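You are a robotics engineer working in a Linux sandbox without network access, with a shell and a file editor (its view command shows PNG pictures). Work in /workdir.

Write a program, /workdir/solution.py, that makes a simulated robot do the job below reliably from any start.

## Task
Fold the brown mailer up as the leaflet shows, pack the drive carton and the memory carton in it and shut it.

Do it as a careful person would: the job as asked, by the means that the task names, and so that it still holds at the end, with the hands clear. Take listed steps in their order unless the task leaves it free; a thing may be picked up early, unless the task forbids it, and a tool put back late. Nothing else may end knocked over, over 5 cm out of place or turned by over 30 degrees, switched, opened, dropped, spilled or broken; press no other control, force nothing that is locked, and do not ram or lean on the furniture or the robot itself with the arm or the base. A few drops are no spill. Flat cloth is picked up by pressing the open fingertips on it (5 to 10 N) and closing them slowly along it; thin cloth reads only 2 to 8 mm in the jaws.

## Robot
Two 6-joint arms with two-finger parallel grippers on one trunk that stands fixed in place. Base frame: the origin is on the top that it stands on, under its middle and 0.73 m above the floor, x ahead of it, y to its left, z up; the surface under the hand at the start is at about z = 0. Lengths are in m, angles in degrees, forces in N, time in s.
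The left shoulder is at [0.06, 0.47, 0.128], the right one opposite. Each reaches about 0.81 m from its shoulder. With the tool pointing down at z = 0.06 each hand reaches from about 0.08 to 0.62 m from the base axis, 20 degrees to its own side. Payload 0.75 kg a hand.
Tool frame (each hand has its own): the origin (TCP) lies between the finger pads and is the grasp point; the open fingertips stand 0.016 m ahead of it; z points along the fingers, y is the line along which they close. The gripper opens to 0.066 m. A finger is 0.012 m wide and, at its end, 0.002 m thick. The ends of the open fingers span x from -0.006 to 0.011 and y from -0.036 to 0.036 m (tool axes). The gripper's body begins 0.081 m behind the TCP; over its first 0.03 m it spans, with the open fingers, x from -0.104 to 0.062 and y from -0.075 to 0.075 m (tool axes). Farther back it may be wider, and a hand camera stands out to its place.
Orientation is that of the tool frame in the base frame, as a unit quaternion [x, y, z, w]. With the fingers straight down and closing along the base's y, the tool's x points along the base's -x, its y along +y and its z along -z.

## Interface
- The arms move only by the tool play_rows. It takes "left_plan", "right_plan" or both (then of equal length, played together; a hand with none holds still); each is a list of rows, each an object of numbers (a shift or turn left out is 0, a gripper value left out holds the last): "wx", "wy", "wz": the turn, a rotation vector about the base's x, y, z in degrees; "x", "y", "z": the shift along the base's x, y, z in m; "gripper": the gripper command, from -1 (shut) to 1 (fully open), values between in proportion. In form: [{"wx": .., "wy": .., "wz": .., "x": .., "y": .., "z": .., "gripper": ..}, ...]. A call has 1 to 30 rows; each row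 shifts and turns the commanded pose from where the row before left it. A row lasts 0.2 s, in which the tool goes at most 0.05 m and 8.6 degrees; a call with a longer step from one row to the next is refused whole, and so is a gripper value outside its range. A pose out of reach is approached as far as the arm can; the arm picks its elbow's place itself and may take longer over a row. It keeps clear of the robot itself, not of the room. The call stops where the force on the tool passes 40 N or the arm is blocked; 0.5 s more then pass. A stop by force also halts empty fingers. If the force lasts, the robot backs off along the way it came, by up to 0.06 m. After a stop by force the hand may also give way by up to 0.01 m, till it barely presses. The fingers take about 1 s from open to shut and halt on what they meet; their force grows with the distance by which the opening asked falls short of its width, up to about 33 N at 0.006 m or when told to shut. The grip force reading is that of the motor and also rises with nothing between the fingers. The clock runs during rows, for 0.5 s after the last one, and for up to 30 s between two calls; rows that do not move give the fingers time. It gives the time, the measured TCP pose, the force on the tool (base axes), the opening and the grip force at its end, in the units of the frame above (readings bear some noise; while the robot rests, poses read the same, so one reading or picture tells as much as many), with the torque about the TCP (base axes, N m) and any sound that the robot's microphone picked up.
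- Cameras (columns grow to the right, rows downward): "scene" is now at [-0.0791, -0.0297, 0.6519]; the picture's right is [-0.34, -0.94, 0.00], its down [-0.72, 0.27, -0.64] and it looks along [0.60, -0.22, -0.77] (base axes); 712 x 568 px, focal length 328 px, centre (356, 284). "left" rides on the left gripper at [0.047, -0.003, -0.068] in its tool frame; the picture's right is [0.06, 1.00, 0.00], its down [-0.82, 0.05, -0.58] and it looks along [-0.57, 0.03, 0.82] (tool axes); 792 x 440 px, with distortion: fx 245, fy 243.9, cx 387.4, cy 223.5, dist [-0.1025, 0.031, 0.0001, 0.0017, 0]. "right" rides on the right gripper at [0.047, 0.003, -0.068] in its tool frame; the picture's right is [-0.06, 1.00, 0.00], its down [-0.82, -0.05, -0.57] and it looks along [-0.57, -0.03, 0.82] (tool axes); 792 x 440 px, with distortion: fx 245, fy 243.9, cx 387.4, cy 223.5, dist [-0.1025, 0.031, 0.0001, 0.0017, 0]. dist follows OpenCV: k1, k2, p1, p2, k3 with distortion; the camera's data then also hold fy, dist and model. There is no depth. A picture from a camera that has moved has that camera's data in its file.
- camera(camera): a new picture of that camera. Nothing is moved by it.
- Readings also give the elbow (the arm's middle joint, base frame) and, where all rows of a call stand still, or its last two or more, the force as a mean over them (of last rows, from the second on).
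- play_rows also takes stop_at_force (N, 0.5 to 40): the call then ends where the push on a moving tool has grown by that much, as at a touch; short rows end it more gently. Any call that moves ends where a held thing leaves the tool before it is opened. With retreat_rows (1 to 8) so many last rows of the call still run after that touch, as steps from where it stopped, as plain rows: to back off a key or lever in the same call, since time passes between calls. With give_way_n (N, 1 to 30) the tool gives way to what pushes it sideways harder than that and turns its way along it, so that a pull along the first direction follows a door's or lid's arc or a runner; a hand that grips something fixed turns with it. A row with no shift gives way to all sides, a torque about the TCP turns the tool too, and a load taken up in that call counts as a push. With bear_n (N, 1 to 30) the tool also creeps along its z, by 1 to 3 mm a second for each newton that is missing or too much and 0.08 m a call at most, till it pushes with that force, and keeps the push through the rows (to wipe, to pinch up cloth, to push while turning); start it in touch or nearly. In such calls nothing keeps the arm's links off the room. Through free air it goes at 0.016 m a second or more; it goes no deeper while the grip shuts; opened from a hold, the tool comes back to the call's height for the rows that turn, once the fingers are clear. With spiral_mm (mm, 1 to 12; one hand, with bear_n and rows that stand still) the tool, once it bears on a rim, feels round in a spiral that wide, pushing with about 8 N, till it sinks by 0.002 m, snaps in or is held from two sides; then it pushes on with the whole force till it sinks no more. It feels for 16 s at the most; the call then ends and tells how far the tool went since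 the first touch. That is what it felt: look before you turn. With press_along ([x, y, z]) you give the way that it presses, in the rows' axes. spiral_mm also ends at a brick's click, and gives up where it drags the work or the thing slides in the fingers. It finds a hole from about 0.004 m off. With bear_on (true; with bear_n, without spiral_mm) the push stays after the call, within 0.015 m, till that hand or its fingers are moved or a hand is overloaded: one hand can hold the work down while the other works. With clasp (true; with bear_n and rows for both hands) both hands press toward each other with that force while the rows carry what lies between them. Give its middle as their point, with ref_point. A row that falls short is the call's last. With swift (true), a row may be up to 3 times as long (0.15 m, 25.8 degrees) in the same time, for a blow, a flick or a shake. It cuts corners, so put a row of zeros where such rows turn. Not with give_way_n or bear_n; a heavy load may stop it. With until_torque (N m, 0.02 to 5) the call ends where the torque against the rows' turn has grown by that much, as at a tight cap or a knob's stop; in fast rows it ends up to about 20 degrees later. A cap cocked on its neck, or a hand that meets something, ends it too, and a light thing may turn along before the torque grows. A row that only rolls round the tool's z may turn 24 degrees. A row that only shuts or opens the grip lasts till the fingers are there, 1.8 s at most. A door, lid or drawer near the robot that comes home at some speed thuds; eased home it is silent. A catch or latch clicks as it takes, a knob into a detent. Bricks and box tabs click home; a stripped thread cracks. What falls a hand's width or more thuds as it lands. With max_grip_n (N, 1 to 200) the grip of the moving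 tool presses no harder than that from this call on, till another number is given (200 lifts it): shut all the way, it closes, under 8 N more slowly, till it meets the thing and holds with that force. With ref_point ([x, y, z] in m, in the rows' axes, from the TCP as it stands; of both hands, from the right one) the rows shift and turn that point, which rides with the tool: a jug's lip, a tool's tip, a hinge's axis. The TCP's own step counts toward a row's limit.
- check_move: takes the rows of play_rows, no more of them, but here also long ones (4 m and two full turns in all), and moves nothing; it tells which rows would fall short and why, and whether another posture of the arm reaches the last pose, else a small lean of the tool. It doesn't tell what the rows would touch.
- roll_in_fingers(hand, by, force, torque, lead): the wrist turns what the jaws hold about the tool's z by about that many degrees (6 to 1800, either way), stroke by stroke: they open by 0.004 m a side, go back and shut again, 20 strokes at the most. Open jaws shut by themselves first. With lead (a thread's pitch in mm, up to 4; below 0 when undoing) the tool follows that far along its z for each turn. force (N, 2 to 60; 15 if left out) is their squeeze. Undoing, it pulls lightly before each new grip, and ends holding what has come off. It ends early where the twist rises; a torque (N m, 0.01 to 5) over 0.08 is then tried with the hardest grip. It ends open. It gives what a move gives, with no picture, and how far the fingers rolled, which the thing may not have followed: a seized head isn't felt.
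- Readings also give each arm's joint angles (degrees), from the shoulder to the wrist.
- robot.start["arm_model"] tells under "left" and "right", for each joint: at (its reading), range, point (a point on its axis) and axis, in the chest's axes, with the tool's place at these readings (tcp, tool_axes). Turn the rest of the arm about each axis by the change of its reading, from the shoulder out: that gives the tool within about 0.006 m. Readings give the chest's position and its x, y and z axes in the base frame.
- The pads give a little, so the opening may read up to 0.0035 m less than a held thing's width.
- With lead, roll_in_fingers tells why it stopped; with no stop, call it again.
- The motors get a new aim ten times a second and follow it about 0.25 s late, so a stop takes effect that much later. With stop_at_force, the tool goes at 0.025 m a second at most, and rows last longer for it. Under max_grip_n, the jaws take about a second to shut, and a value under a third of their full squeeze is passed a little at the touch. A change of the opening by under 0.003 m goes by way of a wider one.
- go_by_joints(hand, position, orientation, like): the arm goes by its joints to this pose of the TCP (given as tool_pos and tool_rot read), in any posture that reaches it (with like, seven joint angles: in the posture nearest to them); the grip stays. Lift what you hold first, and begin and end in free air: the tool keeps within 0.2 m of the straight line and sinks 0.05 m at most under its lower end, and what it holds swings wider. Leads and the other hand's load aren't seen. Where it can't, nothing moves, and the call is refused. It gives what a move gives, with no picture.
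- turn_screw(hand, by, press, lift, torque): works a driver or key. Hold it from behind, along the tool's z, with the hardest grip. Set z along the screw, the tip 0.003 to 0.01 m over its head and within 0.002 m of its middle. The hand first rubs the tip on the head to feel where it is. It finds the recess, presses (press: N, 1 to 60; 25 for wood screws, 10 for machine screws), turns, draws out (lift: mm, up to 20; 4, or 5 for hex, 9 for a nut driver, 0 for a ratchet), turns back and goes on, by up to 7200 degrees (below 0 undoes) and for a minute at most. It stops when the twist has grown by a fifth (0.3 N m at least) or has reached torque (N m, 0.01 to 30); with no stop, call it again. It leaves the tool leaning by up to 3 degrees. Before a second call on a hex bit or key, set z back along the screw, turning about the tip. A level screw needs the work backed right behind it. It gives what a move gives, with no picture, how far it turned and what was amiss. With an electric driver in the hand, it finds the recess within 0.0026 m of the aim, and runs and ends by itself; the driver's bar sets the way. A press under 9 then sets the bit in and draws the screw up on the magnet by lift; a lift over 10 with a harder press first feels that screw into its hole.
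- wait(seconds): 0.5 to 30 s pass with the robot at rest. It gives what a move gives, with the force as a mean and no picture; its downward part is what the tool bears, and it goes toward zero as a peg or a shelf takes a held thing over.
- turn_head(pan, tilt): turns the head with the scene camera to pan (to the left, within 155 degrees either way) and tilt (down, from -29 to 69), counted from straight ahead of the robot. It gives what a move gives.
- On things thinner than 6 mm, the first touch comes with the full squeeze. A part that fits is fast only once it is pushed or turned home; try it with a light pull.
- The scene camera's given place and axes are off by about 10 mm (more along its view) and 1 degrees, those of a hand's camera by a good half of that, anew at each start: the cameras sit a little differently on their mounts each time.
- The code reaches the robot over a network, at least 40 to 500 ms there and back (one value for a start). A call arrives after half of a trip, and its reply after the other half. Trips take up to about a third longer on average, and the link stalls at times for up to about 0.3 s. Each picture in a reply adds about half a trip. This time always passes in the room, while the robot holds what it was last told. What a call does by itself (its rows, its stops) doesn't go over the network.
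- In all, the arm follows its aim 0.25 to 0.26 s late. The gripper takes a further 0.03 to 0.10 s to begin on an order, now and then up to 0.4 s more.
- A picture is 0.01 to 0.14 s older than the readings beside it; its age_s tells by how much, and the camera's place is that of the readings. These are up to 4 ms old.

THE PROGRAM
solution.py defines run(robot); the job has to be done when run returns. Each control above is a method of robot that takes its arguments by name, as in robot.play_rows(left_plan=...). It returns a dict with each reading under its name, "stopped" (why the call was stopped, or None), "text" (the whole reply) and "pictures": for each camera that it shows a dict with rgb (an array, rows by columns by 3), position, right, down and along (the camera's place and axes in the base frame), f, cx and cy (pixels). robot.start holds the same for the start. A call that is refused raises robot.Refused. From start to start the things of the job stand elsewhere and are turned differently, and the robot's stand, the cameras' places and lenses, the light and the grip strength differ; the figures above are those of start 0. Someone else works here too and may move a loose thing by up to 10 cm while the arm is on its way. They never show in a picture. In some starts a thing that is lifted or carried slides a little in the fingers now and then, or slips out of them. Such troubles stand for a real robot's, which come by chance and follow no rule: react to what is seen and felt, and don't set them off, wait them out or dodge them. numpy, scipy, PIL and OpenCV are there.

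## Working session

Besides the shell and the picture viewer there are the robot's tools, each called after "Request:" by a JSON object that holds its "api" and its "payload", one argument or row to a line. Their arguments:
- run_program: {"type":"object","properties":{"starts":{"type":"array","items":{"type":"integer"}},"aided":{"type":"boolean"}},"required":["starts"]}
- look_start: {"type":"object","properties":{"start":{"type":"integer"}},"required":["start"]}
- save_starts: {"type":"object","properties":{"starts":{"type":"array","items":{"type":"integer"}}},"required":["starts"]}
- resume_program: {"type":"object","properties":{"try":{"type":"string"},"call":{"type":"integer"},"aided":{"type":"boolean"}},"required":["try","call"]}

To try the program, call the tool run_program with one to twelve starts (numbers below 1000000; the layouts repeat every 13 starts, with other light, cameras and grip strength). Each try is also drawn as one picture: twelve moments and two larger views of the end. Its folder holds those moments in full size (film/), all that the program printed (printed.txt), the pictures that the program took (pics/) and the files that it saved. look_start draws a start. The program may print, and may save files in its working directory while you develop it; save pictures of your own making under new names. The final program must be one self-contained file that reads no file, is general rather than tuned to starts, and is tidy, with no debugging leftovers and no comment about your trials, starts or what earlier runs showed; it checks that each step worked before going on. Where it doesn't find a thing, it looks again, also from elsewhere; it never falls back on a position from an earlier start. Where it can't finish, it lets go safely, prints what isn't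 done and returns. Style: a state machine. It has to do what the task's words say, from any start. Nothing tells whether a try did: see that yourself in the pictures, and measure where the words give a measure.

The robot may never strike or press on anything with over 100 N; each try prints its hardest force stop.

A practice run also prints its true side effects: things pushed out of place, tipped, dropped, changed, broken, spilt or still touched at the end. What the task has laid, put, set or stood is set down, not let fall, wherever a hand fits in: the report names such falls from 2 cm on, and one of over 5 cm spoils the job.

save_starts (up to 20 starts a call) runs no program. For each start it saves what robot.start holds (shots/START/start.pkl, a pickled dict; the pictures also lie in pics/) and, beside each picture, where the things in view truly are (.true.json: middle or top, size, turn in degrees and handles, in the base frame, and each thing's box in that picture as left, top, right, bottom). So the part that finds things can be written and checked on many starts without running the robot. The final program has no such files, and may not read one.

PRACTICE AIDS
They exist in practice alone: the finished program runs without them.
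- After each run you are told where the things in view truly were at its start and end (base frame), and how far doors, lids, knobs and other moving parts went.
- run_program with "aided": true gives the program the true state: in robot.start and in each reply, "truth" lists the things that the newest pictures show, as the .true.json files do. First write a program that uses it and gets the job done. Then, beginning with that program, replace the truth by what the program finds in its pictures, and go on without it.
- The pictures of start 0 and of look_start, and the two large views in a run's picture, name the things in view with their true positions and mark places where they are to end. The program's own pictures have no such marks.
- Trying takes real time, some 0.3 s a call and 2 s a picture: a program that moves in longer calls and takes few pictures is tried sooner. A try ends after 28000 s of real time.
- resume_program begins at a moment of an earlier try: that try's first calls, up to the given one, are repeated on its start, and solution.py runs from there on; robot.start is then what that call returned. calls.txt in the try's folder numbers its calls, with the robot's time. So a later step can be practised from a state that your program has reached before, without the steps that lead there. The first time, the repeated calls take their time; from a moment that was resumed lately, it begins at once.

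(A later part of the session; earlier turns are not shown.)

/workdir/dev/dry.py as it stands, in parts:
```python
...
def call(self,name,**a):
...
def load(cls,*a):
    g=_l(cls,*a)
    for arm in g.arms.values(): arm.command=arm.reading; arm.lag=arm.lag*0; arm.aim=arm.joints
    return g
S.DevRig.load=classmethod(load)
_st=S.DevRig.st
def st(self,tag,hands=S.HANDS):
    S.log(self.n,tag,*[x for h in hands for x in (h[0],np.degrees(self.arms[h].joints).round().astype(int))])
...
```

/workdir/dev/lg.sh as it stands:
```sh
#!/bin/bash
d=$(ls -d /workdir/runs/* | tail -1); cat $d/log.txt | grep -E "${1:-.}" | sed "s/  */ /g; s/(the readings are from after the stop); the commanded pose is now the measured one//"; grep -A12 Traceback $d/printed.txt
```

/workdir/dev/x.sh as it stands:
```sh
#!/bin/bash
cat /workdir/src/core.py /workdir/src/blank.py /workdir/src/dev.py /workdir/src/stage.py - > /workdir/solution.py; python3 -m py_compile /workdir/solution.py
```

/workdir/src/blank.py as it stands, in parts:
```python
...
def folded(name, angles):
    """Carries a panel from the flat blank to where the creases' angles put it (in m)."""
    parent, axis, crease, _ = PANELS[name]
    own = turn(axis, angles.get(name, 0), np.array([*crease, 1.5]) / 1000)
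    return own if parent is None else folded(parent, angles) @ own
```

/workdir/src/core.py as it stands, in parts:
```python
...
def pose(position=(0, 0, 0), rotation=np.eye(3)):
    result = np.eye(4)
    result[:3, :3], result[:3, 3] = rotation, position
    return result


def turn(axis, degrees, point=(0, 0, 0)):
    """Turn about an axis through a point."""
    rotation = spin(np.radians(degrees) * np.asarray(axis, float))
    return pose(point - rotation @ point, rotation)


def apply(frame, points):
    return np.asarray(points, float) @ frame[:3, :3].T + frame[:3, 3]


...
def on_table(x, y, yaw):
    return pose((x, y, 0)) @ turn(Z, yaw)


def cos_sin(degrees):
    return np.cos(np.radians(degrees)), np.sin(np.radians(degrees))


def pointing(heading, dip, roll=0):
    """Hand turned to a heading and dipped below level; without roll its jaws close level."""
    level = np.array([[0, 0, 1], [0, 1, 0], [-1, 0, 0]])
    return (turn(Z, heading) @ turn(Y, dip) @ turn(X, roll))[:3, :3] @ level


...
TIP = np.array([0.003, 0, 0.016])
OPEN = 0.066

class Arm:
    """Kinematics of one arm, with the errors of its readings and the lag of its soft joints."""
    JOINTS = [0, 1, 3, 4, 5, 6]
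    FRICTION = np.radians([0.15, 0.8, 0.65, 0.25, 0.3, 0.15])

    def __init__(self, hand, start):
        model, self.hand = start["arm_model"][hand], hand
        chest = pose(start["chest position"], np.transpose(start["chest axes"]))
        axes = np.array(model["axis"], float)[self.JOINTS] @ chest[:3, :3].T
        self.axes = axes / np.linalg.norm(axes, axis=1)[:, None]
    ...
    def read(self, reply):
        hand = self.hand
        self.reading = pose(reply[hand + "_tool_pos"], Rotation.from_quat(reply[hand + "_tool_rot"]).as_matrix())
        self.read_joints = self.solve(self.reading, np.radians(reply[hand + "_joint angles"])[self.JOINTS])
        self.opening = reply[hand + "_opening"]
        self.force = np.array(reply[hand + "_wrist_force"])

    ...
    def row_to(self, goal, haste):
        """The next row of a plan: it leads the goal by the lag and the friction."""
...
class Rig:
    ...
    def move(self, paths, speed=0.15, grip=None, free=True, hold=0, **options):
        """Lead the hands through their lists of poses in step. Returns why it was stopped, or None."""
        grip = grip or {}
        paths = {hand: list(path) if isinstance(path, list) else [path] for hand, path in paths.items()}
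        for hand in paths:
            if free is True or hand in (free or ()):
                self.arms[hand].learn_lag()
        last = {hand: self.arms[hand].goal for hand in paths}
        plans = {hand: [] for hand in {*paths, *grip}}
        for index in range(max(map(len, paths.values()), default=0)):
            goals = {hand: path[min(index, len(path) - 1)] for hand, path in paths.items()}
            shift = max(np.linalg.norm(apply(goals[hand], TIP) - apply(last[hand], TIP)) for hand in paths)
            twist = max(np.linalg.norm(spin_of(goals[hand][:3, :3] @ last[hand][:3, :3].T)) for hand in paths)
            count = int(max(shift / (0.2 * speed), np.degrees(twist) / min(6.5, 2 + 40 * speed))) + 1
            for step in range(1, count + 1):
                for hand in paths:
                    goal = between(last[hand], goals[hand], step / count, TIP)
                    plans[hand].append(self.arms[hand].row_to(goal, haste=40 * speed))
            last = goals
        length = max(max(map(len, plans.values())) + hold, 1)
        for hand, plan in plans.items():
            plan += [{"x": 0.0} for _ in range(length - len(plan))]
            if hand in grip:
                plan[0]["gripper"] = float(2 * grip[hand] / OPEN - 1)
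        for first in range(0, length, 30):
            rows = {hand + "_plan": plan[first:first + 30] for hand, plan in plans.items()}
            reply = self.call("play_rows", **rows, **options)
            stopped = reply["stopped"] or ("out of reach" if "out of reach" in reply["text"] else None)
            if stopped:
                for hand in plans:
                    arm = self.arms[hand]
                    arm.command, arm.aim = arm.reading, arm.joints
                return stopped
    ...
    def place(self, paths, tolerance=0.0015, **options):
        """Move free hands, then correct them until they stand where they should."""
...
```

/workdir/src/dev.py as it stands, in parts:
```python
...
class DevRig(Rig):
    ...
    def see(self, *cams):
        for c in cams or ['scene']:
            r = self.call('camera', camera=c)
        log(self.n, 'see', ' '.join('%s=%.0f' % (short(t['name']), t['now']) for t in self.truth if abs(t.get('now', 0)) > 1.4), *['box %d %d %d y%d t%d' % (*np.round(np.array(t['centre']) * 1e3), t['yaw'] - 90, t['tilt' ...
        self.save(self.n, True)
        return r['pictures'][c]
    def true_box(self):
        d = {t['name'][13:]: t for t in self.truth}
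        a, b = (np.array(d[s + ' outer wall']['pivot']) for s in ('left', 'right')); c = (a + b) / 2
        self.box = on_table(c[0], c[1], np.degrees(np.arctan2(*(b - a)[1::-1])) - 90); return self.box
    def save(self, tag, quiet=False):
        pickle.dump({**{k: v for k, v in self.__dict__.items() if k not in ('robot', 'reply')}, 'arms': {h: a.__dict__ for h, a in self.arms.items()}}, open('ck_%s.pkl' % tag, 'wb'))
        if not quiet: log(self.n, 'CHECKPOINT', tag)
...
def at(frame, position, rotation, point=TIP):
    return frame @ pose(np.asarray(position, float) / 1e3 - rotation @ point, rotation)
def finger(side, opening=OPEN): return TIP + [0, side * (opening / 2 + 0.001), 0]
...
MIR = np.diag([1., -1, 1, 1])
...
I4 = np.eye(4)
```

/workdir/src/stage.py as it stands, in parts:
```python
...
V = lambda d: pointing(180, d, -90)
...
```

```bash
cd /workdir; python3 - <<'E'
s=open('src/core.py').read()
s=s.replace('''        plans = {hand: [] for hand in {*paths, *grip}}
''','''        plans = {hand: [] for hand in {*paths, *grip}}
        opening = {hand: self.arms[hand].opening for hand in grip}
''')
s=s.replace('''                    plans[hand].append(self.arms[hand].row_to(goal, haste=40 * speed))
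            last = goals
''','''                    plans[hand].append(self.arms[hand].row_to(goal, haste=40 * speed))
                    if isinstance(grip.get(hand), list):
                        opening[hand] += (grip[hand][index] - opening[hand]) / (count + 1 - step)
                        plans[hand][-1]["gripper"] = jaws(opening[hand])
            last = goals
''')
s=s.replace('''            if hand in grip:
                plan[0]["gripper"] = float(2 * grip[hand] / OPEN - 1)
''','''            if hand in grip and not isinstance(grip[hand], list):
                plan[0]["gripper"] = jaws(grip[hand])
''')
s=s.replace('''class Arm:
''','''def jaws(opening):
    """The gripper command for an opening."""
    return float(np.clip(2 * opening / OPEN - 1, -1, 1))


class Arm:
''')
open('src/core.py','w').write(s)
E
cat >> src/stage.py <<'E'

HAND = {1: 'left', -1: 'right'}
def S(g, side, p, R, point=TIP, frame=None):
    T = at(I4, p, R, point)
    return (g.box if frame is None else frame) @ (T if side > 0 else MIR @ T @ MIR)

def ears(g, side, F=90, Bk=68, start=-25):
    h = HAND[side]
    for name, wall, a, sx in (('front ear', 'front', F, 1), ('back ear', 'back', Bk, -1)):
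        def tip(e, r=38): return apply(folded((name, 1), {wall: a, (name, 1): e}), np.array([sx * 96, 95 + r, -3]) / 1e3) * 1e3
        R = lambda e: pointing(-90 - (np.clip(e, 0, 140) * .15 if sx < 0 else 0), 45, -90)
        e0 = start if sx > 0 else -25
        g.place({h: [S(g, side, tip(e0, 75) + [0, 0, 15], R(0)), S(g, side, tip(e0), R(0))]}, tolerance=.004, grip={h: 0})
        g.move({h: [S(g, side, tip(e), R(e)) for e in (0, 30, 60, 90, 115, 140)]}, speed=.08, hold=5); g.st(name); g.see()
        g.move({h: [S(g, side, tip(100), R(100)), S(g, side, (sx * 25, 170, 50), R(0))]}, speed=.1, free=False); g.see()

def raise_side(g, side):
    h, o = HAND[side], HAND[-side]; R = pointing(-90, 45, -90); B = g.box; held = g.arms[o].goal
    tilt = B @ turn(side * X, 5, (0, -side * .098, 0)) @ np.linalg.inv(B)
    g.move({o: tilt @ held, h: S(g, side, (0, 255, 40), R)}, speed=.1, free=[h]); g.place({h: S(g, side, (0, 250, 10), R)}, tolerance=.003); g.st('tilted'); g.see()
    g.move({h: S(g, side, (0, 218, 10), R)}, speed=.06)
    g.move({o: pose((0, 0, -.008)) @ held, h: S(g, side, (0, 205, 25), R)}, speed=.06, free=False); g.st('under'); g.see()
    for p in ((0, 183, 32), (0, 153, 44), (0, 126, 60), (0, 94, 64)):
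        g.move({h: S(g, side, p, R)}, speed=.06, free=False); g.st('up', [h]); g.see()
    g.call('wait', seconds=8)

def roll_side(g, side):
    h = HAND[side]; steps = []
    for d, dip, op in ((0, 50, 66), (45, 70, 66), (90, 90, 66), (120, 90, 52), (150, 90, 32), (170, 90, 18), (180, 90, 0)):
        c, s = cos_sin(d); r = 46
        p = (4, 98 - 3.5 * (1 - c) - r * s + 1.5 * c, 64.5 + r * c + 3.5 * s) if d < 180 else (4, 94.5, 18)
        T = S(g, side, p, pointing(-90, dip, -90), finger(-1, op / 1e3) if op else TIP)
        if d == 0: g.move({h: [S(g, side, (0, 105, 95), pointing(-90, 45, -90)), T]}, speed=.05, grip={h: [0, .066]}, free=False)
        else: g.move({h: [T]}, speed=.04, grip={h: [op / 1e3]}, free=False, hold=2)
        g.st('roll%d' % d); g.see()
E
dev/x.sh <<'E'
def run(robot):
    g=DevRig.load(robot,35,78); B=g.true_box(); held=np.linalg.inv(B)@g.arms['left'].tool; G=on_table(.285,.075,0)
    g.move({'left':G@held},speed=.08,free=False); g.box=G; g.see(); B=g.true_box()
    H=pointing(-90,60,0)
    g.move({'left':at(B,(61,44,10),V(90))},grip={'left':.009},hold=2,free=False)
    g.move({'left':[at(B,(61,44,33),V(90)),at(B,(60,45,33),turn(X,-30)[:3,:3]@V(90))]},speed=.06)
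    g.move({},grip={'left':0},hold=4); g.st('regrip'); g.see(); B=g.true_box()
    g.move({'left':pose((0,0,-.004))@g.arms['left'].goal},free=False)
    g.move({'right':S(g,-1,(60,230,110),pointing(-90,55,-90))})
    ears(g,-1,start=-50); g.true_box(); raise_side(g,-1); g.true_box(); roll_side(g,-1)
E
sed -i 's/length = max(max(map(len, plans.values())) + hold, 1)/length = max(max(map(len, plans.values())) + hold, 1)/' src/core.py; sed -i 's/^_st=S.DevRig.st/S_=S; _st=S.DevRig.st/' dev/dry.py; python3 dev/dry.py v
```

```text
82 regrip l [ 41  15 112  37  39 -76] r [ 91 -13 137 -51  47 127]
86 front ear l [ 41  16 112  38  38 -77] r [ 51  25 104  64  30   0]
89 back ear l [ 41  16 112  38  38 -77] r [ 55  23 105  61  42 -10]
92 tilted l [ 38  15 115  48  37 -88] r [ 32   9 138  83  37 -40]
94 under l [ 41  17 112  39  37 -78] r [ 39  10 132  81  34 -30]
95 up r [ 43  11 129  79  32 -25]
96 up r [ 46  12 123  75  30 -16]
97 up r [ 49  13 118  68  30  -6]
98 up r [ 53  16 112  64  29   1]
100 roll0 l [ 41  17 112  39  37 -78] r [ 50  10 112  47  34  16]
101 roll45 l [ 41  17 112  39  37 -78] r [58 20 90 13 54 52]
102 WARN gap 11
102 roll90 l [ 41  17 112  39  37 -78] r [63 35 65  0 80 63]
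103 WARN gap 10
103 roll120 l [ 41  17 112  39  37 -78] r [64 37 66  0 76 63]
104 WARN gap 10
104 roll150 l [ 41  17 112  39  37 -78] r [63 37 70  0 73 63]
105 WARN gap 19
105 roll170 l [ 41  17 112  39  37 -78] r [63 36 73  0 71 63]
106 roll180 l [ 41  17 112  39  37 -78] r [63 36 74  0 70 63]
```

Request:
{"api": "resume_program", "payload": {
  "try": "runs/035_start8",
  "call": 78,
  "aided": true
}}

```text
start 8: the program crashed; ended at 138 s after 6 calls; force stops 0; side effects: mailer is still touched; mailer front is still touched; picture: runs/037_start8/film.png
truly, at the start (base frame, m): brown mailer middle [0.331, 0.002, 0.002], turned 82.0 degrees; drive carton middle [0.315, -0.391, 0.013], turned 81.0 degrees; brown mailer inside top [0.327, 0.003, 0.003], turned 82.0 degrees; memory carton middle [0.216, -0.375, 0.013], turned 81.0 degrees; order tray middle [0.266, -0.383, 0.006], turned 81.0 degrees; brown mailer right inner wall middle [0.357, 0.2, 0.002], turned to 0.0 degrees (shut 90.0, open 0.0); brown mailer left inner wall middle [0.304, -0.195, 0.002], turned to 0.0 degrees (shut 90.0, open 0.0); brown mailer left wall top middle [0.309, -0.161, 0.002], turned to 0.0 degrees (shut 90.0, open 0.0); brown mailer right wall top middle [0.353, 0.166, 0.002], turned to 0.0 degrees (shut 90.0, open 0.0); brown mailer left outer wall middle [0.313, -0.127, 0.002], turned to -0.0 degrees (shut 90.0, open 0.0); brown mailer right outer wall middle [0.348, 0.131, 0.002], turned to -0.0 degrees (shut 90.0, open 0.0); brown mailer left front ear middle [0.403, -0.13, 0.002], turned to -0.0 degrees (shut 90.0, open 0.0); brown mailer right front ear middle [0.435, 0.11, 0.002], turned to -0.0 degrees (shut 90.0, open 0.0); brown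 mailer right back ear middle [0.259, 0.134, 0.002], turned to 0.0 degrees (shut 90.0, open 0.0); brown mailer left back ear middle [0.226, -0.106, 0.002], turned to 0.0 degrees (shut 90.0, open 0.0)
truly, at the end (base frame, m): brown mailer middle [0.286, 0.082, 0.014], turned 90.0 degrees; drive carton middle [0.315, -0.391, 0.013], turned 81.0 degrees; brown mailer inside top [0.282, 0.082, 0.015], turned 90.0 degrees; memory carton middle [0.216, -0.375, 0.013], turned 81.0 degrees; brown mailer front wall middle [0.346, 0.081, 0.057], turned to 74.6 degrees (shut 90.0, open 0.0); brown mailer right front ear middle [0.327, 0.195, 0.057], turned to 45.8 degrees (shut 90.0, open 0.0); brown mailer right outer wall middle [0.287, 0.212, 0.014], turned to 0.2 degrees (shut 90.0, open 0.0); brown mailer right wall top middle [0.287, 0.247, 0.014], turned to -0.0 degrees (shut 90.0, open 0.0); brown mailer back wall middle [0.213, 0.082, 0.029], turned to 72.3 degrees (shut 90.0, open 0.0); brown mailer left lid wing middle [0.168, -0.028, 0.107], turned to 1.1 degrees (shut 90.0, open 0.0); brown mailer right back ear middle [0.214, 0.203, 0.028], turned to 0.1 degrees (shut 90.0, open 0.0); brown mailer left inner wall middle [0.285, -0.117, 0.014], turned to 0.0 degrees (shut 90.0, open 0.0); brown mailer left back ear middle [0.213, -0.039, 0.028], turned to 0.5 degrees (shut 90.0, open 0.0); brown mailer left front ear middle [0.356, -0.037, 0.055], turned to -25.6 degrees (shut 90.0, open 0.0); brown mailer right inner wall middle [0.287, 0.281, 0.014], turned to -0.0 degrees (shut 90.0, open 0.0); brown mailer left wall top middle [0.285, -0.083, 0.014], turned to -0.0 degrees (shut 90.0, open 0.0)
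truly, parts that move: brown mailer right inner wall turns from 90 (shut) to 0 (open) degrees: 0 at the start, 0 to 0 on the way, -0 at the end; brown mailer left inner wall turns from 90 (shut) to 0 (open) degrees: 0 at the start, 0 to 0 on the way, 0 at the end; brown mailer left wall top turns from 90 (shut) to 0 (open) degrees: 0 at the start, 0 to 0 on the way, -0 at the end; brown mailer right wall top turns from 90 (shut) to 0 (open) degrees: 0 at the start, 0 to 0 on the way, -0 at the end; brown mailer left outer wall turns from 90 (shut) to 0 (open) degrees: -0 at the start, -1.6 to 0.1 on the way, 0.1 at the end; brown mailer right outer wall turns from 90 (shut) to 0 (open) degrees: -0 at the start, -2.2 to 0.4 on the way, 0.2 at the end; brown mailer left front ear turns from 90 (shut) to 0 (open) degrees: -0 at the start, -28.8 to -0 on the way, -25.6 at the end; brown mailer right front ear turns from 90 (shut) to 0 (open) degrees: -0 at the start, -0 to 45.8 on the way, 45.8 at the end
Traceback (most recent call last):
  File "solution.py", line 450, in run
    g.move({},grip={'left':0},hold=4); g.st('regrip'); g.see(); B=g.true_box()
                                                                  ~~~~~~~~~~^^
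  File "solution.py", line 304, in true_box
    a, b = (np.array(d[s + ' outer wall']['pivot']) for s in ('left', 'right')); c = (a + b) / 2
    ^^^^
  File "solution.py", line 304, in <genexpr>
    a, b = (np.array(d[s + ' outer wall']['pivot']) for s in ('left', 'right')); c = (a + b) / 2
                     ~^^^^^^^^^^^^^^^^^^^
KeyError: 'left outer wall'
```

```bash
cd /workdir; dev/lg.sh | sed 's/ l.fe=46//'
```

```text
80 see F=88 B=74 r.fe=-29 box 288 78 2 y0 t0
83 regrip L [54.4 44.5 30.9] e [-5.6 -0.5 -2.1] F [ 9 -9 -3] o2.7 R [-111.2 -243.9 97.1] e [-1.6 -3.8 7.1] F [ 1 3 -1] o0.1
84 see F=75 B=72 r.fe=-26 box 286 82 14 y0 t12
Traceback (most recent call last):
  File "solution.py", line 450, in run
    g.move({},grip={'left':0},hold=4); g.st('regrip'); g.see(); B=g.true_box()
                                                                  ~~~~~~~~~~^^
  File "solution.py", line 304, in true_box
    a, b = (np.array(d[s + ' outer wall']['pivot']) for s in ('left', 'right')); c = (a + b) / 2
    ^^^^
  File "solution.py", line 304, in <genexpr>
    a, b = (np.array(d[s + ' outer wall']['pivot']) for s in ('left', 'right')); c = (a + b) / 2
```

```bash
cd /workdir; python3 - <<'E'
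s=open('src/dev.py').read()
a=s.index("        d = {t['name'][13:]: t for t in self.truth}"); b=s.index("    def save(")
s=s[:a]+'''        d = {t['name']: t for t in self.truth}; m = d['brown mailer']; self.box = on_table(*m['centre'][:2], m['yaw'] - 90)
        if all('brown mailer %s outer wall' % s in d for s in ('left', 'right')):
            a, b = (np.array(d['brown mailer %s outer wall' % s]['pivot']) for s in ('left', 'right')); self.box = on_table(*m['centre'][:2], np.degrees(np.arctan2(*(b - a)[1::-1])) - 90)
        return self.box
'''+s[b:]
open('src/dev.py','w').write(s)
E
cat >> src/stage.py <<'E'

def let_go(g, side):
    h = HAND[side]; T = g.arms[h].goal; B = g.box; d = B[:3, 0]
    g.move({h: [pose(.02 * d + [0, 0, .008]) @ T, pose(.026 * d + [0, 0, .03]) @ T]}, speed=.03, grip={h: .066}, free=False); g.move({h: pose(.026 * d + [0, 0, .09]) @ T}, speed=.1, free=False)

def hold_front(g, side, y=48):
    h = HAND[side]; R = pointing(180, 90, 90)
    g.place({h: [S(g, side, (84, y, 100), R), S(g, side, (84, y, 60), R)]}, grip={h: .066}, tolerance=.003); g.move({h: S(g, side, (84, y, 1), R)}, speed=.06)
    g.move({h: S(g, side, (57, y, 1), R)}, speed=.025, grip={h: 0}, free=False, hold=4); g.st('pinch'); g.see(); g.true_box()
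E
dev/x.sh <<'E'
def run(robot):
    g=DevRig.load(robot,35,78); B=g.true_box(); held=np.linalg.inv(B)@g.arms['left'].tool; G=on_table(.285,.075,0)
    g.move({'right':S(g,-1,(0,260,130),pointing(-90,55,-90))})
    g.move({'left':G@held},speed=.08,free=False); g.box=G; g.see(); B=g.true_box()
    let_go(g,1); g.move({'left':at(B,(100,60,120),pointing(180,90,0))}); g.see(); g.true_box(); hold_front(g,1)
    g.move({'left':pose((0,0,-.004))@g.arms['left'].goal},free=False)
    ears(g,-1,start=-50); g.true_box(); raise_side(g,-1); g.true_box(); roll_side(g,-1)
E
python3 dev/dry.py
```

```text
84 WARN left limit [  48.   24.   86.    1.   68. -175.]
85 WARN left limit [  48.   29.   90.    1.   59. -175.]
86 WARN left limit [  51.   26.   95.    1.   57. -175.]
87 WARN left limit [  51.   26.   95.    1.   56. -175.]
94 WARN left limit [  49.   23.   99.    5.   51. -175.]
97 WARN left limit [  51.   27.   96.    1.   55. -175.]
105 WARN gap 14
106 WARN gap 9
107 WARN gap 4
108 WARN gap 4
109 WARN gap 4
```

Request:
{"api": "resume_program", "payload": {
  "try": "runs/035_start8",
  "call": 78,
  "aided": true
}}

```text
start 8: the program ran to its end; ended at 231 s after 67 calls; force stops 2, the hardest at 40 N; side effects: mailer is still touched; mailer front is still touched; picture: runs/038_start8/film.png
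truly, at the start (base frame, m): brown mailer middle [0.331, 0.002, 0.002], turned 82.0 degrees; drive carton middle [0.315, -0.391, 0.013], turned 81.0 degrees; brown mailer inside top [0.327, 0.003, 0.003], turned 82.0 degrees; memory carton middle [0.216, -0.375, 0.013], turned 81.0 degrees; order tray middle [0.266, -0.383, 0.006], turned 81.0 degrees; brown mailer right inner wall middle [0.357, 0.2, 0.002], turned to 0.0 degrees (shut 90.0, open 0.0); brown mailer left inner wall middle [0.304, -0.195, 0.002], turned to 0.0 degrees (shut 90.0, open 0.0); brown mailer left wall top middle [0.309, -0.161, 0.002], turned to 0.0 degrees (shut 90.0, open 0.0); brown mailer right wall top middle [0.353, 0.166, 0.002], turned to 0.0 degrees (shut 90.0, open 0.0); brown mailer left outer wall middle [0.313, -0.127, 0.002], turned to -0.0 degrees (shut 90.0, open 0.0); brown mailer right outer wall middle [0.348, 0.131, 0.002], turned to -0.0 degrees (shut 90.0, open 0.0); brown mailer left front ear middle [0.403, -0.13, 0.002], turned to -0.0 degrees (shut 90.0, open 0.0); brown mailer right front ear middle [0.435, 0.11, 0.002], turned to -0.0 degrees (shut 90.0, open 0.0); brown mailer right back ear middle [0.259, 0.134, 0.002], turned to 0.0 degrees (shut 90.0, open 0.0); brown mailer left back ear middle [0.226, -0.106, 0.002], turned to 0.0 degrees (shut 90.0, open 0.0)
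truly, at the end (base frame, m): brown mailer middle [0.327, 0.046, 0.002], turned 133.0 degrees; drive carton middle [0.315, -0.391, 0.013], turned 81.0 degrees; brown mailer inside top [0.324, 0.043, 0.003], turned 133.0 degrees; memory carton middle [0.216, -0.375, 0.013], turned 81.0 degrees; brown mailer front wall middle [0.37, 0.087, 0.033], turned to 88.8 degrees (shut 90.0, open 0.0); brown mailer left outer wall middle [0.416, -0.049, 0.002], turned to -0.0 degrees (shut 90.0, open 0.0); brown mailer left front ear middle [0.458, 0.005, 0.032], turned to -17.8 degrees (shut 90.0, open 0.0); brown mailer right front ear middle [0.279, 0.156, 0.032], turned to 45.6 degrees (shut 90.0, open 0.0); brown mailer left back ear middle [0.364, -0.085, 0.032], turned to 5.3 degrees (shut 90.0, open 0.0); brown mailer left wall top middle [0.44, -0.074, 0.002], turned to 0.9 degrees (shut 90.0, open 0.0); brown mailer right outer wall middle [0.238, 0.141, 0.002], turned to 0.4 degrees (shut 90.0, open 0.0); brown mailer left inner wall middle [0.463, -0.099, 0.003], turned to 0.6 degrees (shut 90.0, open 0.0); brown mailer left lid wing middle [0.343, -0.091, 0.12], turned to -0.7 degrees (shut 90.0, open 0.0); brown mailer back wall middle [0.28, 0.002, 0.033], turned to 79.5 degrees (shut 90.0, open 0.0); brown mailer right wall top middle [0.214, 0.166, 0.002], turned to 0.0 degrees (shut 90.0, open 0.0); brown mailer right back ear middle [0.197, 0.09, 0.031], turned to -0.3 degrees (shut 90.0, open 0.0)
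truly, parts that move: brown mailer right inner wall turns from 90 (shut) to 0 (open) degrees: 0 at the start, 0 to 0 on the way, -0 at the end; brown mailer left inner wall turns from 90 (shut) to 0 (open) degrees: 0 at the start, 0 to 0.6 on the way, 0.6 at the end; brown mailer left wall top turns from 90 (shut) to 0 (open) degrees: 0 at the start, 0 to 4.2 on the way, 0.9 at the end; brown mailer right wall top turns from 90 (shut) to 0 (open) degrees: 0 at the start, 0 to 0 on the way, 0 at the end; brown mailer left outer wall turns from 90 (shut) to 0 (open) degrees: -0 at the start, -5.8 to 0.2 on the way, -0 at the end; brown mailer right outer wall turns from 90 (shut) to 0 (open) degrees: -0 at the start, -0 to 2.3 on the way, 0.4 at the end; brown mailer left front ear turns from 90 (shut) to 0 (open) degrees: -0 at the start, -28.8 to -0 on the way, -17.8 at the end; brown mailer right front ear turns from 90 (shut) to 0 (open) degrees: -0 at the start, -0 to 45.8 on the way, 45.6 at the end
```

```bash
cd /workdir; dev/lg.sh | sed 's/ l.fe=46//'
```

```text
81 see F=88 B=72 r.fe=-29 box 289 79 2 y0 t0
85 see F=48 r.fe=-21 B=72 box 275 76 5 y0 t4
92 pinch L [60.8 50.3 3.4] e [1.8 1.6 2.4] F [ 11 -12 0] o1.8 R [ 73.5 -275.2 129.7] e [15.2 -2.9 -0.3] F [-2 0 1] o0.1
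93 see F=89 B=75 r.fe=-18 box 328 51 2 y45 t0
100 front ear L [58.1 48.1 3.1] e [ 1.7 -0.2 6.1] F [ 1 -2 13] o1.8 R [ 4.9 -68.5 114.1] e [-4.1 -1.3 -3. ] F [13 -1 1] o0.1
101 see F=89 r.fe=-18 B=75 box 328 51 2 y44 t0
103 see F=89 r.fe=-18 B=75 box 328 51 2 y44 t0
109 back ear L [59.1 48.8 4.3] e [2.7 0.5 7.3] F [ 3 4 17] o1.8 R [ -40.8 -116. 51.2] e [ 6.2 -47.2 4.9] F [-12 -24 7] o0.1
110 see r.be=18 F=90 r.lid wing=-2 r.S=-6 r.top=4 l.S=2 r.fe=-18 B=112 Lid=-6 box 329 52 4 y45 t1
112 see F=90 r.be=5 r.fe=-18 B=81 box 330 52 2 y46 t0
118 tilted L [55.6 49.3 5.6] e [0.6 1.2 4.2] F [ -1 -10 0] o1.8 R [ -14.7 -242.8 111.8] e [-1.5 4. 2.6] F [ 33 -15 0] o0.1
119 see F=90 l.S=2 B=81 r.fe=-18 r.be=5 box 325 51 5 y44 t2
121 !! stopped in row 2 (right hand): the force on the tool passed its limit at 40 N  []
121 under L [53.7 43.4 3.8] e [0. 0. 0.] F [ 0 -7 4] o1.8 R [ -2.2 -206.3 30.4] e [0. 0. 0.] F [24 -8 2] o0.1
122 see F=89 r.fe=-18 r.be=5 B=80 box 327 46 2 y43 t0
123 !! stopped in row 2 (right hand): the force on the tool passed its limit at 40 N  []
123 up R [ 2.7 -185.4 52.5] e [0. 0. 0.] F [-5 1 -1] o0.1
124 see F=89 r.fe=-18 r.be=5 B=80 box 327 46 2 y43 t0
125 up R [ 2.3 -155.4 63.9] e [ 2.3 -2.4 19.9] F [ 38 -10 0] o0.1
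126 see F=89 r.fe=-18 r.be=5 B=80 box 327 46 2 y43 t0
127 up R [ 1.1 -130.5 64.7] e [ 1.1 -4.5 4.7] F [37 -7 -2] o0.1
128 see F=89 r.fe=-18 r.be=5 B=80 box 327 46 2 y43 t0
129 up R [ 1. -97.8 70.4] e [ 1. -3.8 6.4] F [37 -6 -1] o0.1
130 see F=89 r.fe=-18 r.be=5 B=80 box 327 46 2 y43 t0
132 roll0 L [57.8 48.4 3.9] e [0. 0.1 0.1] F [-1 -1 1] o1.8 R [ 6.4 -129. 102. ] e [ 2.4 -3.4 13.4] F [-28 5 -6] o66.0
133 see F=89 r.fe=-18 r.be=5 B=80 box 327 46 2 y43 t0
134 roll45 L [57.7 48.5 3.9] e [-0.1 0.1 0.1] F [-1 -1 0] o1.8 R [ 6.4 -100.6 101.3] e [ 2.4 -3.2 13.4] F [-19 -1 -9] o66.0
135 see F=89 r.fe=-18 r.be=5 B=80 box 327 46 2 y43 t0
136 roll90 L [57.6 48.4 3.9] e [-0.1 0.1 0.1] F [ 0 -1 1] o1.8 R [ 5.7 -84.7 85.5] e [ 1.7 -2.2 17.5] F [-35 -8 -7] o66.0
137 see F=89 r.fe=-18 r.be=5 B=80 box 327 46 2 y43 t0
138 roll120 L [57.6 48.4 4. ] e [-0.1 0.1 0.2] F [ 0 -2 1] o1.8 R [ 6. -82.3 55.5] e [ 2. -3.1 11. ] F [14 2 8] o52.7
139 see F=89 r.fe=-18 r.be=5 B=80 box 327 46 2 y43 t0
140 roll150 L [57.6 48.4 4. ] e [-0.1 0.1 0.2] F [ 1 -1 2] o1.8 R [ 8.4 -87.6 41.8] e [ 4.4 -3.5 15.4] F [7 2 6] o31.4
141 see F=89 r.fe=-18 r.be=5 B=80 box 327 46 2 y43 t0
142 roll170 L [57.6 48.4 4. ] e [-0.1 0.1 0.2] F [0 0 1] o1.8 R [ 7.3 -95.3 30.7] e [ 3.3 -3.7 10.9] F [24 4 3] o18.2
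143 see F=89 r.fe=-18 r.be=5 B=80 box 327 46 2 y43 t0
144 roll180 L [57.6 48.4 4. ] e [-0.1 0.1 0.2] F [1 0 1] o1.8 R [ 7.4 -96.9 28.8] e [ 3.4 -2.4 10.8] F [-2 1 -6] o0.0
145 see F=89 r.fe=-18 r.be=5 B=80 box 327 46 2 y43 t0
```

```bash
cd /workdir; ls; ls dev src runs | head -120
```

```text
__pycache__
dev
pics
runs
shots
solution.py
src
start0
dev:
an1.py
cal1.py
cal2.py
cal2_011_start10.pkl
cal2_011_start8.pkl
cal3.py
cal_011_start10.pkl
cal_011_start8.pkl
dry.py
fit0.py
fit1.py
fr1.pkl
fr1.py
fr2.py
gen_cal.py
geo.py
kin.py
lg.sh
lib0.py
m.py
mk.sh
mos.npy
opt.py
rect.py
stiff.py
tips.py
x.sh

runs:
002_start0
003_start0
004_start0
005_start8
006_start8
007_start8
008_start8
009_start8
010_start8
011_start10
011_start8
012_start8
013_start8
014_start8
015_start8
016_start8
017_start8
018_start8
019_start8
020_start8
021_start8
022_start8
023_start8
024_start8
025_start8
026_start8
027_start8
028_start8
029_start8
030_start8
031_start8
032_start8
033_start8
034_start8
035_start8
036_start8
037_start8
038_start8

src:
blank.py
core.py
dev.py
stage.py
```

```bash
cd /workdir; cat src/core.py src/blank.py
```

```text
"""Folds a flat mailer into a box, packs two cartons in it and shuts it, with two arms."""
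import cv2
import numpy as np
from scipy.ndimage import map_coordinates
from scipy.optimize import least_squares
from scipy.spatial.transform import Rotation

HANDS = ("left", "right")
X, Y, Z = np.eye(3)


class Failed(Exception):
    """A step did not do what it should."""


# ---------------------------------------------------------------- poses (4 x 4 matrices)

def spin(vector):
    """Rotation matrix of a rotation vector in radians."""
    return cv2.Rodrigues(np.asarray(vector, float))[0]


def spin_of(matrix):
    return Rotation.from_matrix(matrix).as_rotvec()


def pose(position=(0, 0, 0), rotation=np.eye(3)):
    result = np.eye(4)
    result[:3, :3], result[:3, 3] = rotation, position
    return result


def turn(axis, degrees, point=(0, 0, 0)):
    """Turn about an axis through a point."""
    rotation = spin(np.radians(degrees) * np.asarray(axis, float))
    return pose(point - rotation @ point, rotation)


def apply(frame, points):
    return np.asarray(points, float) @ frame[:3, :3].T + frame[:3, 3]


def yaw_of(frame):
    return np.degrees(np.arctan2(frame[1, 0], frame[0, 0]))


def on_table(x, y, yaw):
    return pose((x, y, 0)) @ turn(Z, yaw)


def cos_sin(degrees):
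    return np.cos(np.radians(degrees)), np.sin(np.radians(degrees))


def pointing(heading, dip, roll=0):
    """Hand turned to a heading and dipped below level; without roll its jaws close level."""
    level = np.array([[0, 0, 1], [0, 1, 0], [-1, 0, 0]])
    return (turn(Z, heading) @ turn(Y, dip) @ turn(X, roll))[:3, :3] @ level


def between(a, b, share, point):
    """Pose on the way from a to b, along which the given tool point runs straight."""
    rotation = spin(share * spin_of(b[:3, :3] @ a[:3, :3].T)) @ a[:3, :3]
    return pose(apply(a, point) * (1 - share) + apply(b, point) * share - rotation @ point, rotation)


# ---------------------------------------------------------------- arms

TIP = np.array([0.003, 0, 0.016])
OPEN = 0.066


def jaws(opening):
    """The gripper command for an opening."""
    return float(np.clip(2 * opening / OPEN - 1, -1, 1))


class Arm:
    """Kinematics of one arm, with the errors of its readings and the lag of its soft joints."""
    JOINTS = [0, 1, 3, 4, 5, 6]
    FRICTION = np.radians([0.15, 0.8, 0.65, 0.25, 0.3, 0.15])

    def __init__(self, hand, start):
        model, self.hand = start["arm_model"][hand], hand
        chest = pose(start["chest position"], np.transpose(start["chest axes"]))
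        axes = np.array(model["axis"], float)[self.JOINTS] @ chest[:3, :3].T
        self.axes = axes / np.linalg.norm(axes, axis=1)[:, None]
        self.points = apply(chest, np.array(model["point"])[self.JOINTS])
        self.zero = np.radians(model["at"])[self.JOINTS]
        self.range = np.radians(model["range"])[self.JOINTS]
        self.rest = chest @ pose(model["tcp"], Rotation.from_matrix(np.transpose(model["tool_axes"])).as_matrix())
        self.offset = np.zeros(6)       # true joint angles less the read ones
        self.lag = np.zeros(6)          # read joint angles less the commanded ones, friction aside
        self.sense = np.zeros(6)        # the way each joint last turned
        self.read(start)
        self.command = self.reading
        self.aim = self.joints

    def chain(self, joints):
        """Tool pose and Jacobian."""
        frame, axes, points = np.eye(4), [], []
        for axis, point, angle in zip(self.axes, self.points, joints - self.zero):
            axes.append(frame[:3, :3] @ axis)
            points.append(apply(frame, point))
            frame = frame @ turn(axis, np.degrees(angle), point)
        frame = frame @ self.rest
        return frame, np.c_[np.cross(axes, frame[:3, 3] - points), axes].T

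    def solve(self, goal, joints):
        """Joint angles near the given ones that bring the tool to the goal."""
        for _ in range(30):
            frame, jacobian = self.chain(joints)
            error = np.r_[goal[:3, 3] - frame[:3, 3], spin_of(goal[:3, :3] @ frame[:3, :3].T)]
            if np.abs(error).max() < 2e-5:
                break
            step = np.linalg.solve(jacobian.T @ jacobian + 1e-5 * np.eye(6), jacobian.T @ error)
            joints = np.clip(joints + step / max(1, np.abs(step).max() / 0.4), *self.range.T)
        return joints

    def read(self, reply):
        hand = self.hand
        self.reading = pose(reply[hand + "_tool_pos"], Rotation.from_quat(reply[hand + "_tool_rot"]).as_matrix())
        self.read_joints = self.solve(self.reading, np.radians(reply[hand + "_joint angles"])[self.JOINTS])
        self.opening = reply[hand + "_opening"]
        self.force = np.array(reply[hand + "_wrist_force"])

    @property
    def joints(self):
        return self.read_joints + self.offset

    @property
    def tool(self):
        return self.chain(self.joints)[0]

    @property
    def goal(self):
        return self.chain(self.aim)[0]

    def learn_lag(self):
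        """Take the present shortfall of a free hand as the lag to be made up for."""
        commanded = self.solve(self.command, self.read_joints)
        self.lag = self.read_joints - commanded + self.FRICTION * self.sense
        self.aim = self.joints

    def row_to(self, goal, haste):
        """The next row of a plan: it leads the goal by the lag and the friction."""
        joints = self.solve(goal, self.aim)
        self.sense = np.clip(self.sense + np.clip((joints - self.aim) / np.radians(0.12), -haste, haste), -1, 1)
        self.aim = joints
        command = self.chain(joints - self.offset - self.lag + self.FRICTION * self.sense)[0]
        shift = command[:3, 3] - self.command[:3, 3]
        twist = np.degrees(spin_of(command[:3, :3] @ self.command[:3, :3].T))
        shift /= max(1, np.linalg.norm(shift) / 0.049)
        twist /= max(1, np.linalg.norm(twist) / 8.5)
        self.command = pose(self.command[:3, 3] + shift, spin(np.radians(twist)) @ self.command[:3, :3])
        return dict(zip(("x", "y", "z", "wx", "wy", "wz"), map(float, np.r_[shift, twist])))


class Rig:
    """Both arms, moved in true coordinates."""

    def __init__(self, robot):
        self.robot = robot
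        self.arms = {hand: Arm(hand, robot.start) for hand in HANDS}
        self.reply = robot.start

    def call(self, name, **arguments):
        reply = getattr(self.robot, name)(**arguments)
        if "left_tool_pos" in reply:
            self.reply = reply
            for arm in self.arms.values():
                arm.read(reply)
        return reply

    def move(self, paths, speed=0.15, grip=None, free=True, hold=0, **options):
        """Lead the hands through their lists of poses in step. Returns why it was stopped, or None."""
        grip = grip or {}
        paths = {hand: list(path) if isinstance(path, list) else [path] for hand, path in paths.items()}
        for hand in paths:
            if free is True or hand in (free or ()):
                self.arms[hand].learn_lag()
        last = {hand: self.arms[hand].goal for hand in paths}
        plans = {hand: [] for hand in {*paths, *grip}}
        opening = {hand: self.arms[hand].opening for hand in grip}
        for index in range(max(map(len, paths.values()), default=0)):
            goals = {hand: path[min(index, len(path) - 1)] for hand, path in paths.items()}
            shift = max(np.linalg.norm(apply(goals[hand], TIP) - apply(last[hand], TIP)) for hand in paths)
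            twist = max(np.linalg.norm(spin_of(goals[hand][:3, :3] @ last[hand][:3, :3].T)) for hand in paths)
            count = int(max(shift / (0.2 * speed), np.degrees(twist) / min(6.5, 2 + 40 * speed))) + 1
            for step in range(1, count + 1):
                for hand in paths:
                    goal = between(last[hand], goals[hand], step / count, TIP)
                    plans[hand].append(self.arms[hand].row_to(goal, haste=40 * speed))
                    if isinstance(grip.get(hand), list):
                        opening[hand] += (grip[hand][index] - opening[hand]) / (count + 1 - step)
                        plans[hand][-1]["gripper"] = jaws(opening[hand])
            last = goals
        length = max(max(map(len, plans.values())) + hold, 1)
        for hand, plan in plans.items():
            plan += [{"x": 0.0} for _ in range(length - len(plan))]
            if hand in grip and not isinstance(grip[hand], list):
                plan[0]["gripper"] = jaws(grip[hand])
        for first in range(0, length, 30):
            rows = {hand + "_plan": plan[first:first + 30] for hand, plan in plans.items()}
            reply = self.call("play_rows", **rows, **options)
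            stopped = reply["stopped"] or ("out of reach" if "out of reach" in reply["text"] else None)
            if stopped:
                for hand in plans:
                    arm = self.arms[hand]
                    arm.command, arm.aim = arm.reading, arm.joints
                return stopped
        return None

    def miss(self, hand, goal):
        return np.linalg.norm(apply(goal, TIP) - apply(self.arms[hand].tool, TIP))

    def place(self, paths, tolerance=0.0015, **options):
        """Move free hands, then correct them until they stand where they should."""
        stopped = self.move(paths, **options)
        goals = {hand: path[-1] if isinstance(path, list) else path for hand, path in paths.items()}
        for _ in range(4):
            off = {hand: goal for hand, goal in goals.items() if self.miss(hand, goal) > tolerance}
            if stopped or not off:
                break
            stopped = self.move(off)
        return stopped


# ---------------------------------------------------------------- the mailer
# Box frame: origin under the middle of the floor, x toward the front wall, y to the left; mm.
# A side is +1 (left) or -1 (right).

def rectangle(x0, x1, y0, y1):
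    return [(x0, y0), (x1, y0), (x1, y1), (x0, y1)]


def panels():
    """Each panel of the flat blank: the panel it hangs on, its crease's axis and place, its outline."""
    table = {
        "floor": (None, X, (0, 0), rectangle(-59, 59, -98, 98)),
        "front": ("floor", -Y, (59, 0), rectangle(59, 122, -95, 95)),
        "back": ("floor", Y, (-59, 0), rectangle(-122, -59, -95, 95)),
        "lid": ("back", Y, (-122, 0), rectangle(-236.3, -122, -86.8, 86.8)),
        "flap": ("lid", Y, (-236.3, 0), rectangle(-294, -236.3, -82, 82)),
    }
    ear = [(62, 95), (120, 95), (120, 124), (105, 149), (62, 149)]
    wing = [(-124, 86.8), (-124, 92), (-132, 111), (-147, 127), (-168, 141), (-212, 141), (-230, 88)]
    for side in (1, -1):
        for name, parent, crease, outline in (
                ("front ear", "front", 95, ear),
                ("back ear", "back", 95, [(-x, y) for x, y in ear]),
                ("wing", "lid", 86.8, wing),
                ("outer", "floor", 98, rectangle(-59, 59, 98, 161)),
                ("top", ("outer", side), 161, rectangle(-57, 57, 161, 168)),
                ("inner", ("top", side), 168, [(-56, 168), (56, 168), (54, 230), (-54, 230)])):
            table[name, side] = (parent, side * X, (0, side * crease), [(x, side * y) for x, y in outline])
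    return table


PANELS = panels()


def folded(name, angles):
    """Carries a panel from the flat blank to where the creases' angles put it (in m)."""
    parent, axis, crease, _ = PANELS[name]
    own = turn(axis, angles.get(name, 0), np.array([*crease, 1.5]) / 1000)
    return own if parent is None else folded(parent, angles) @ own
```

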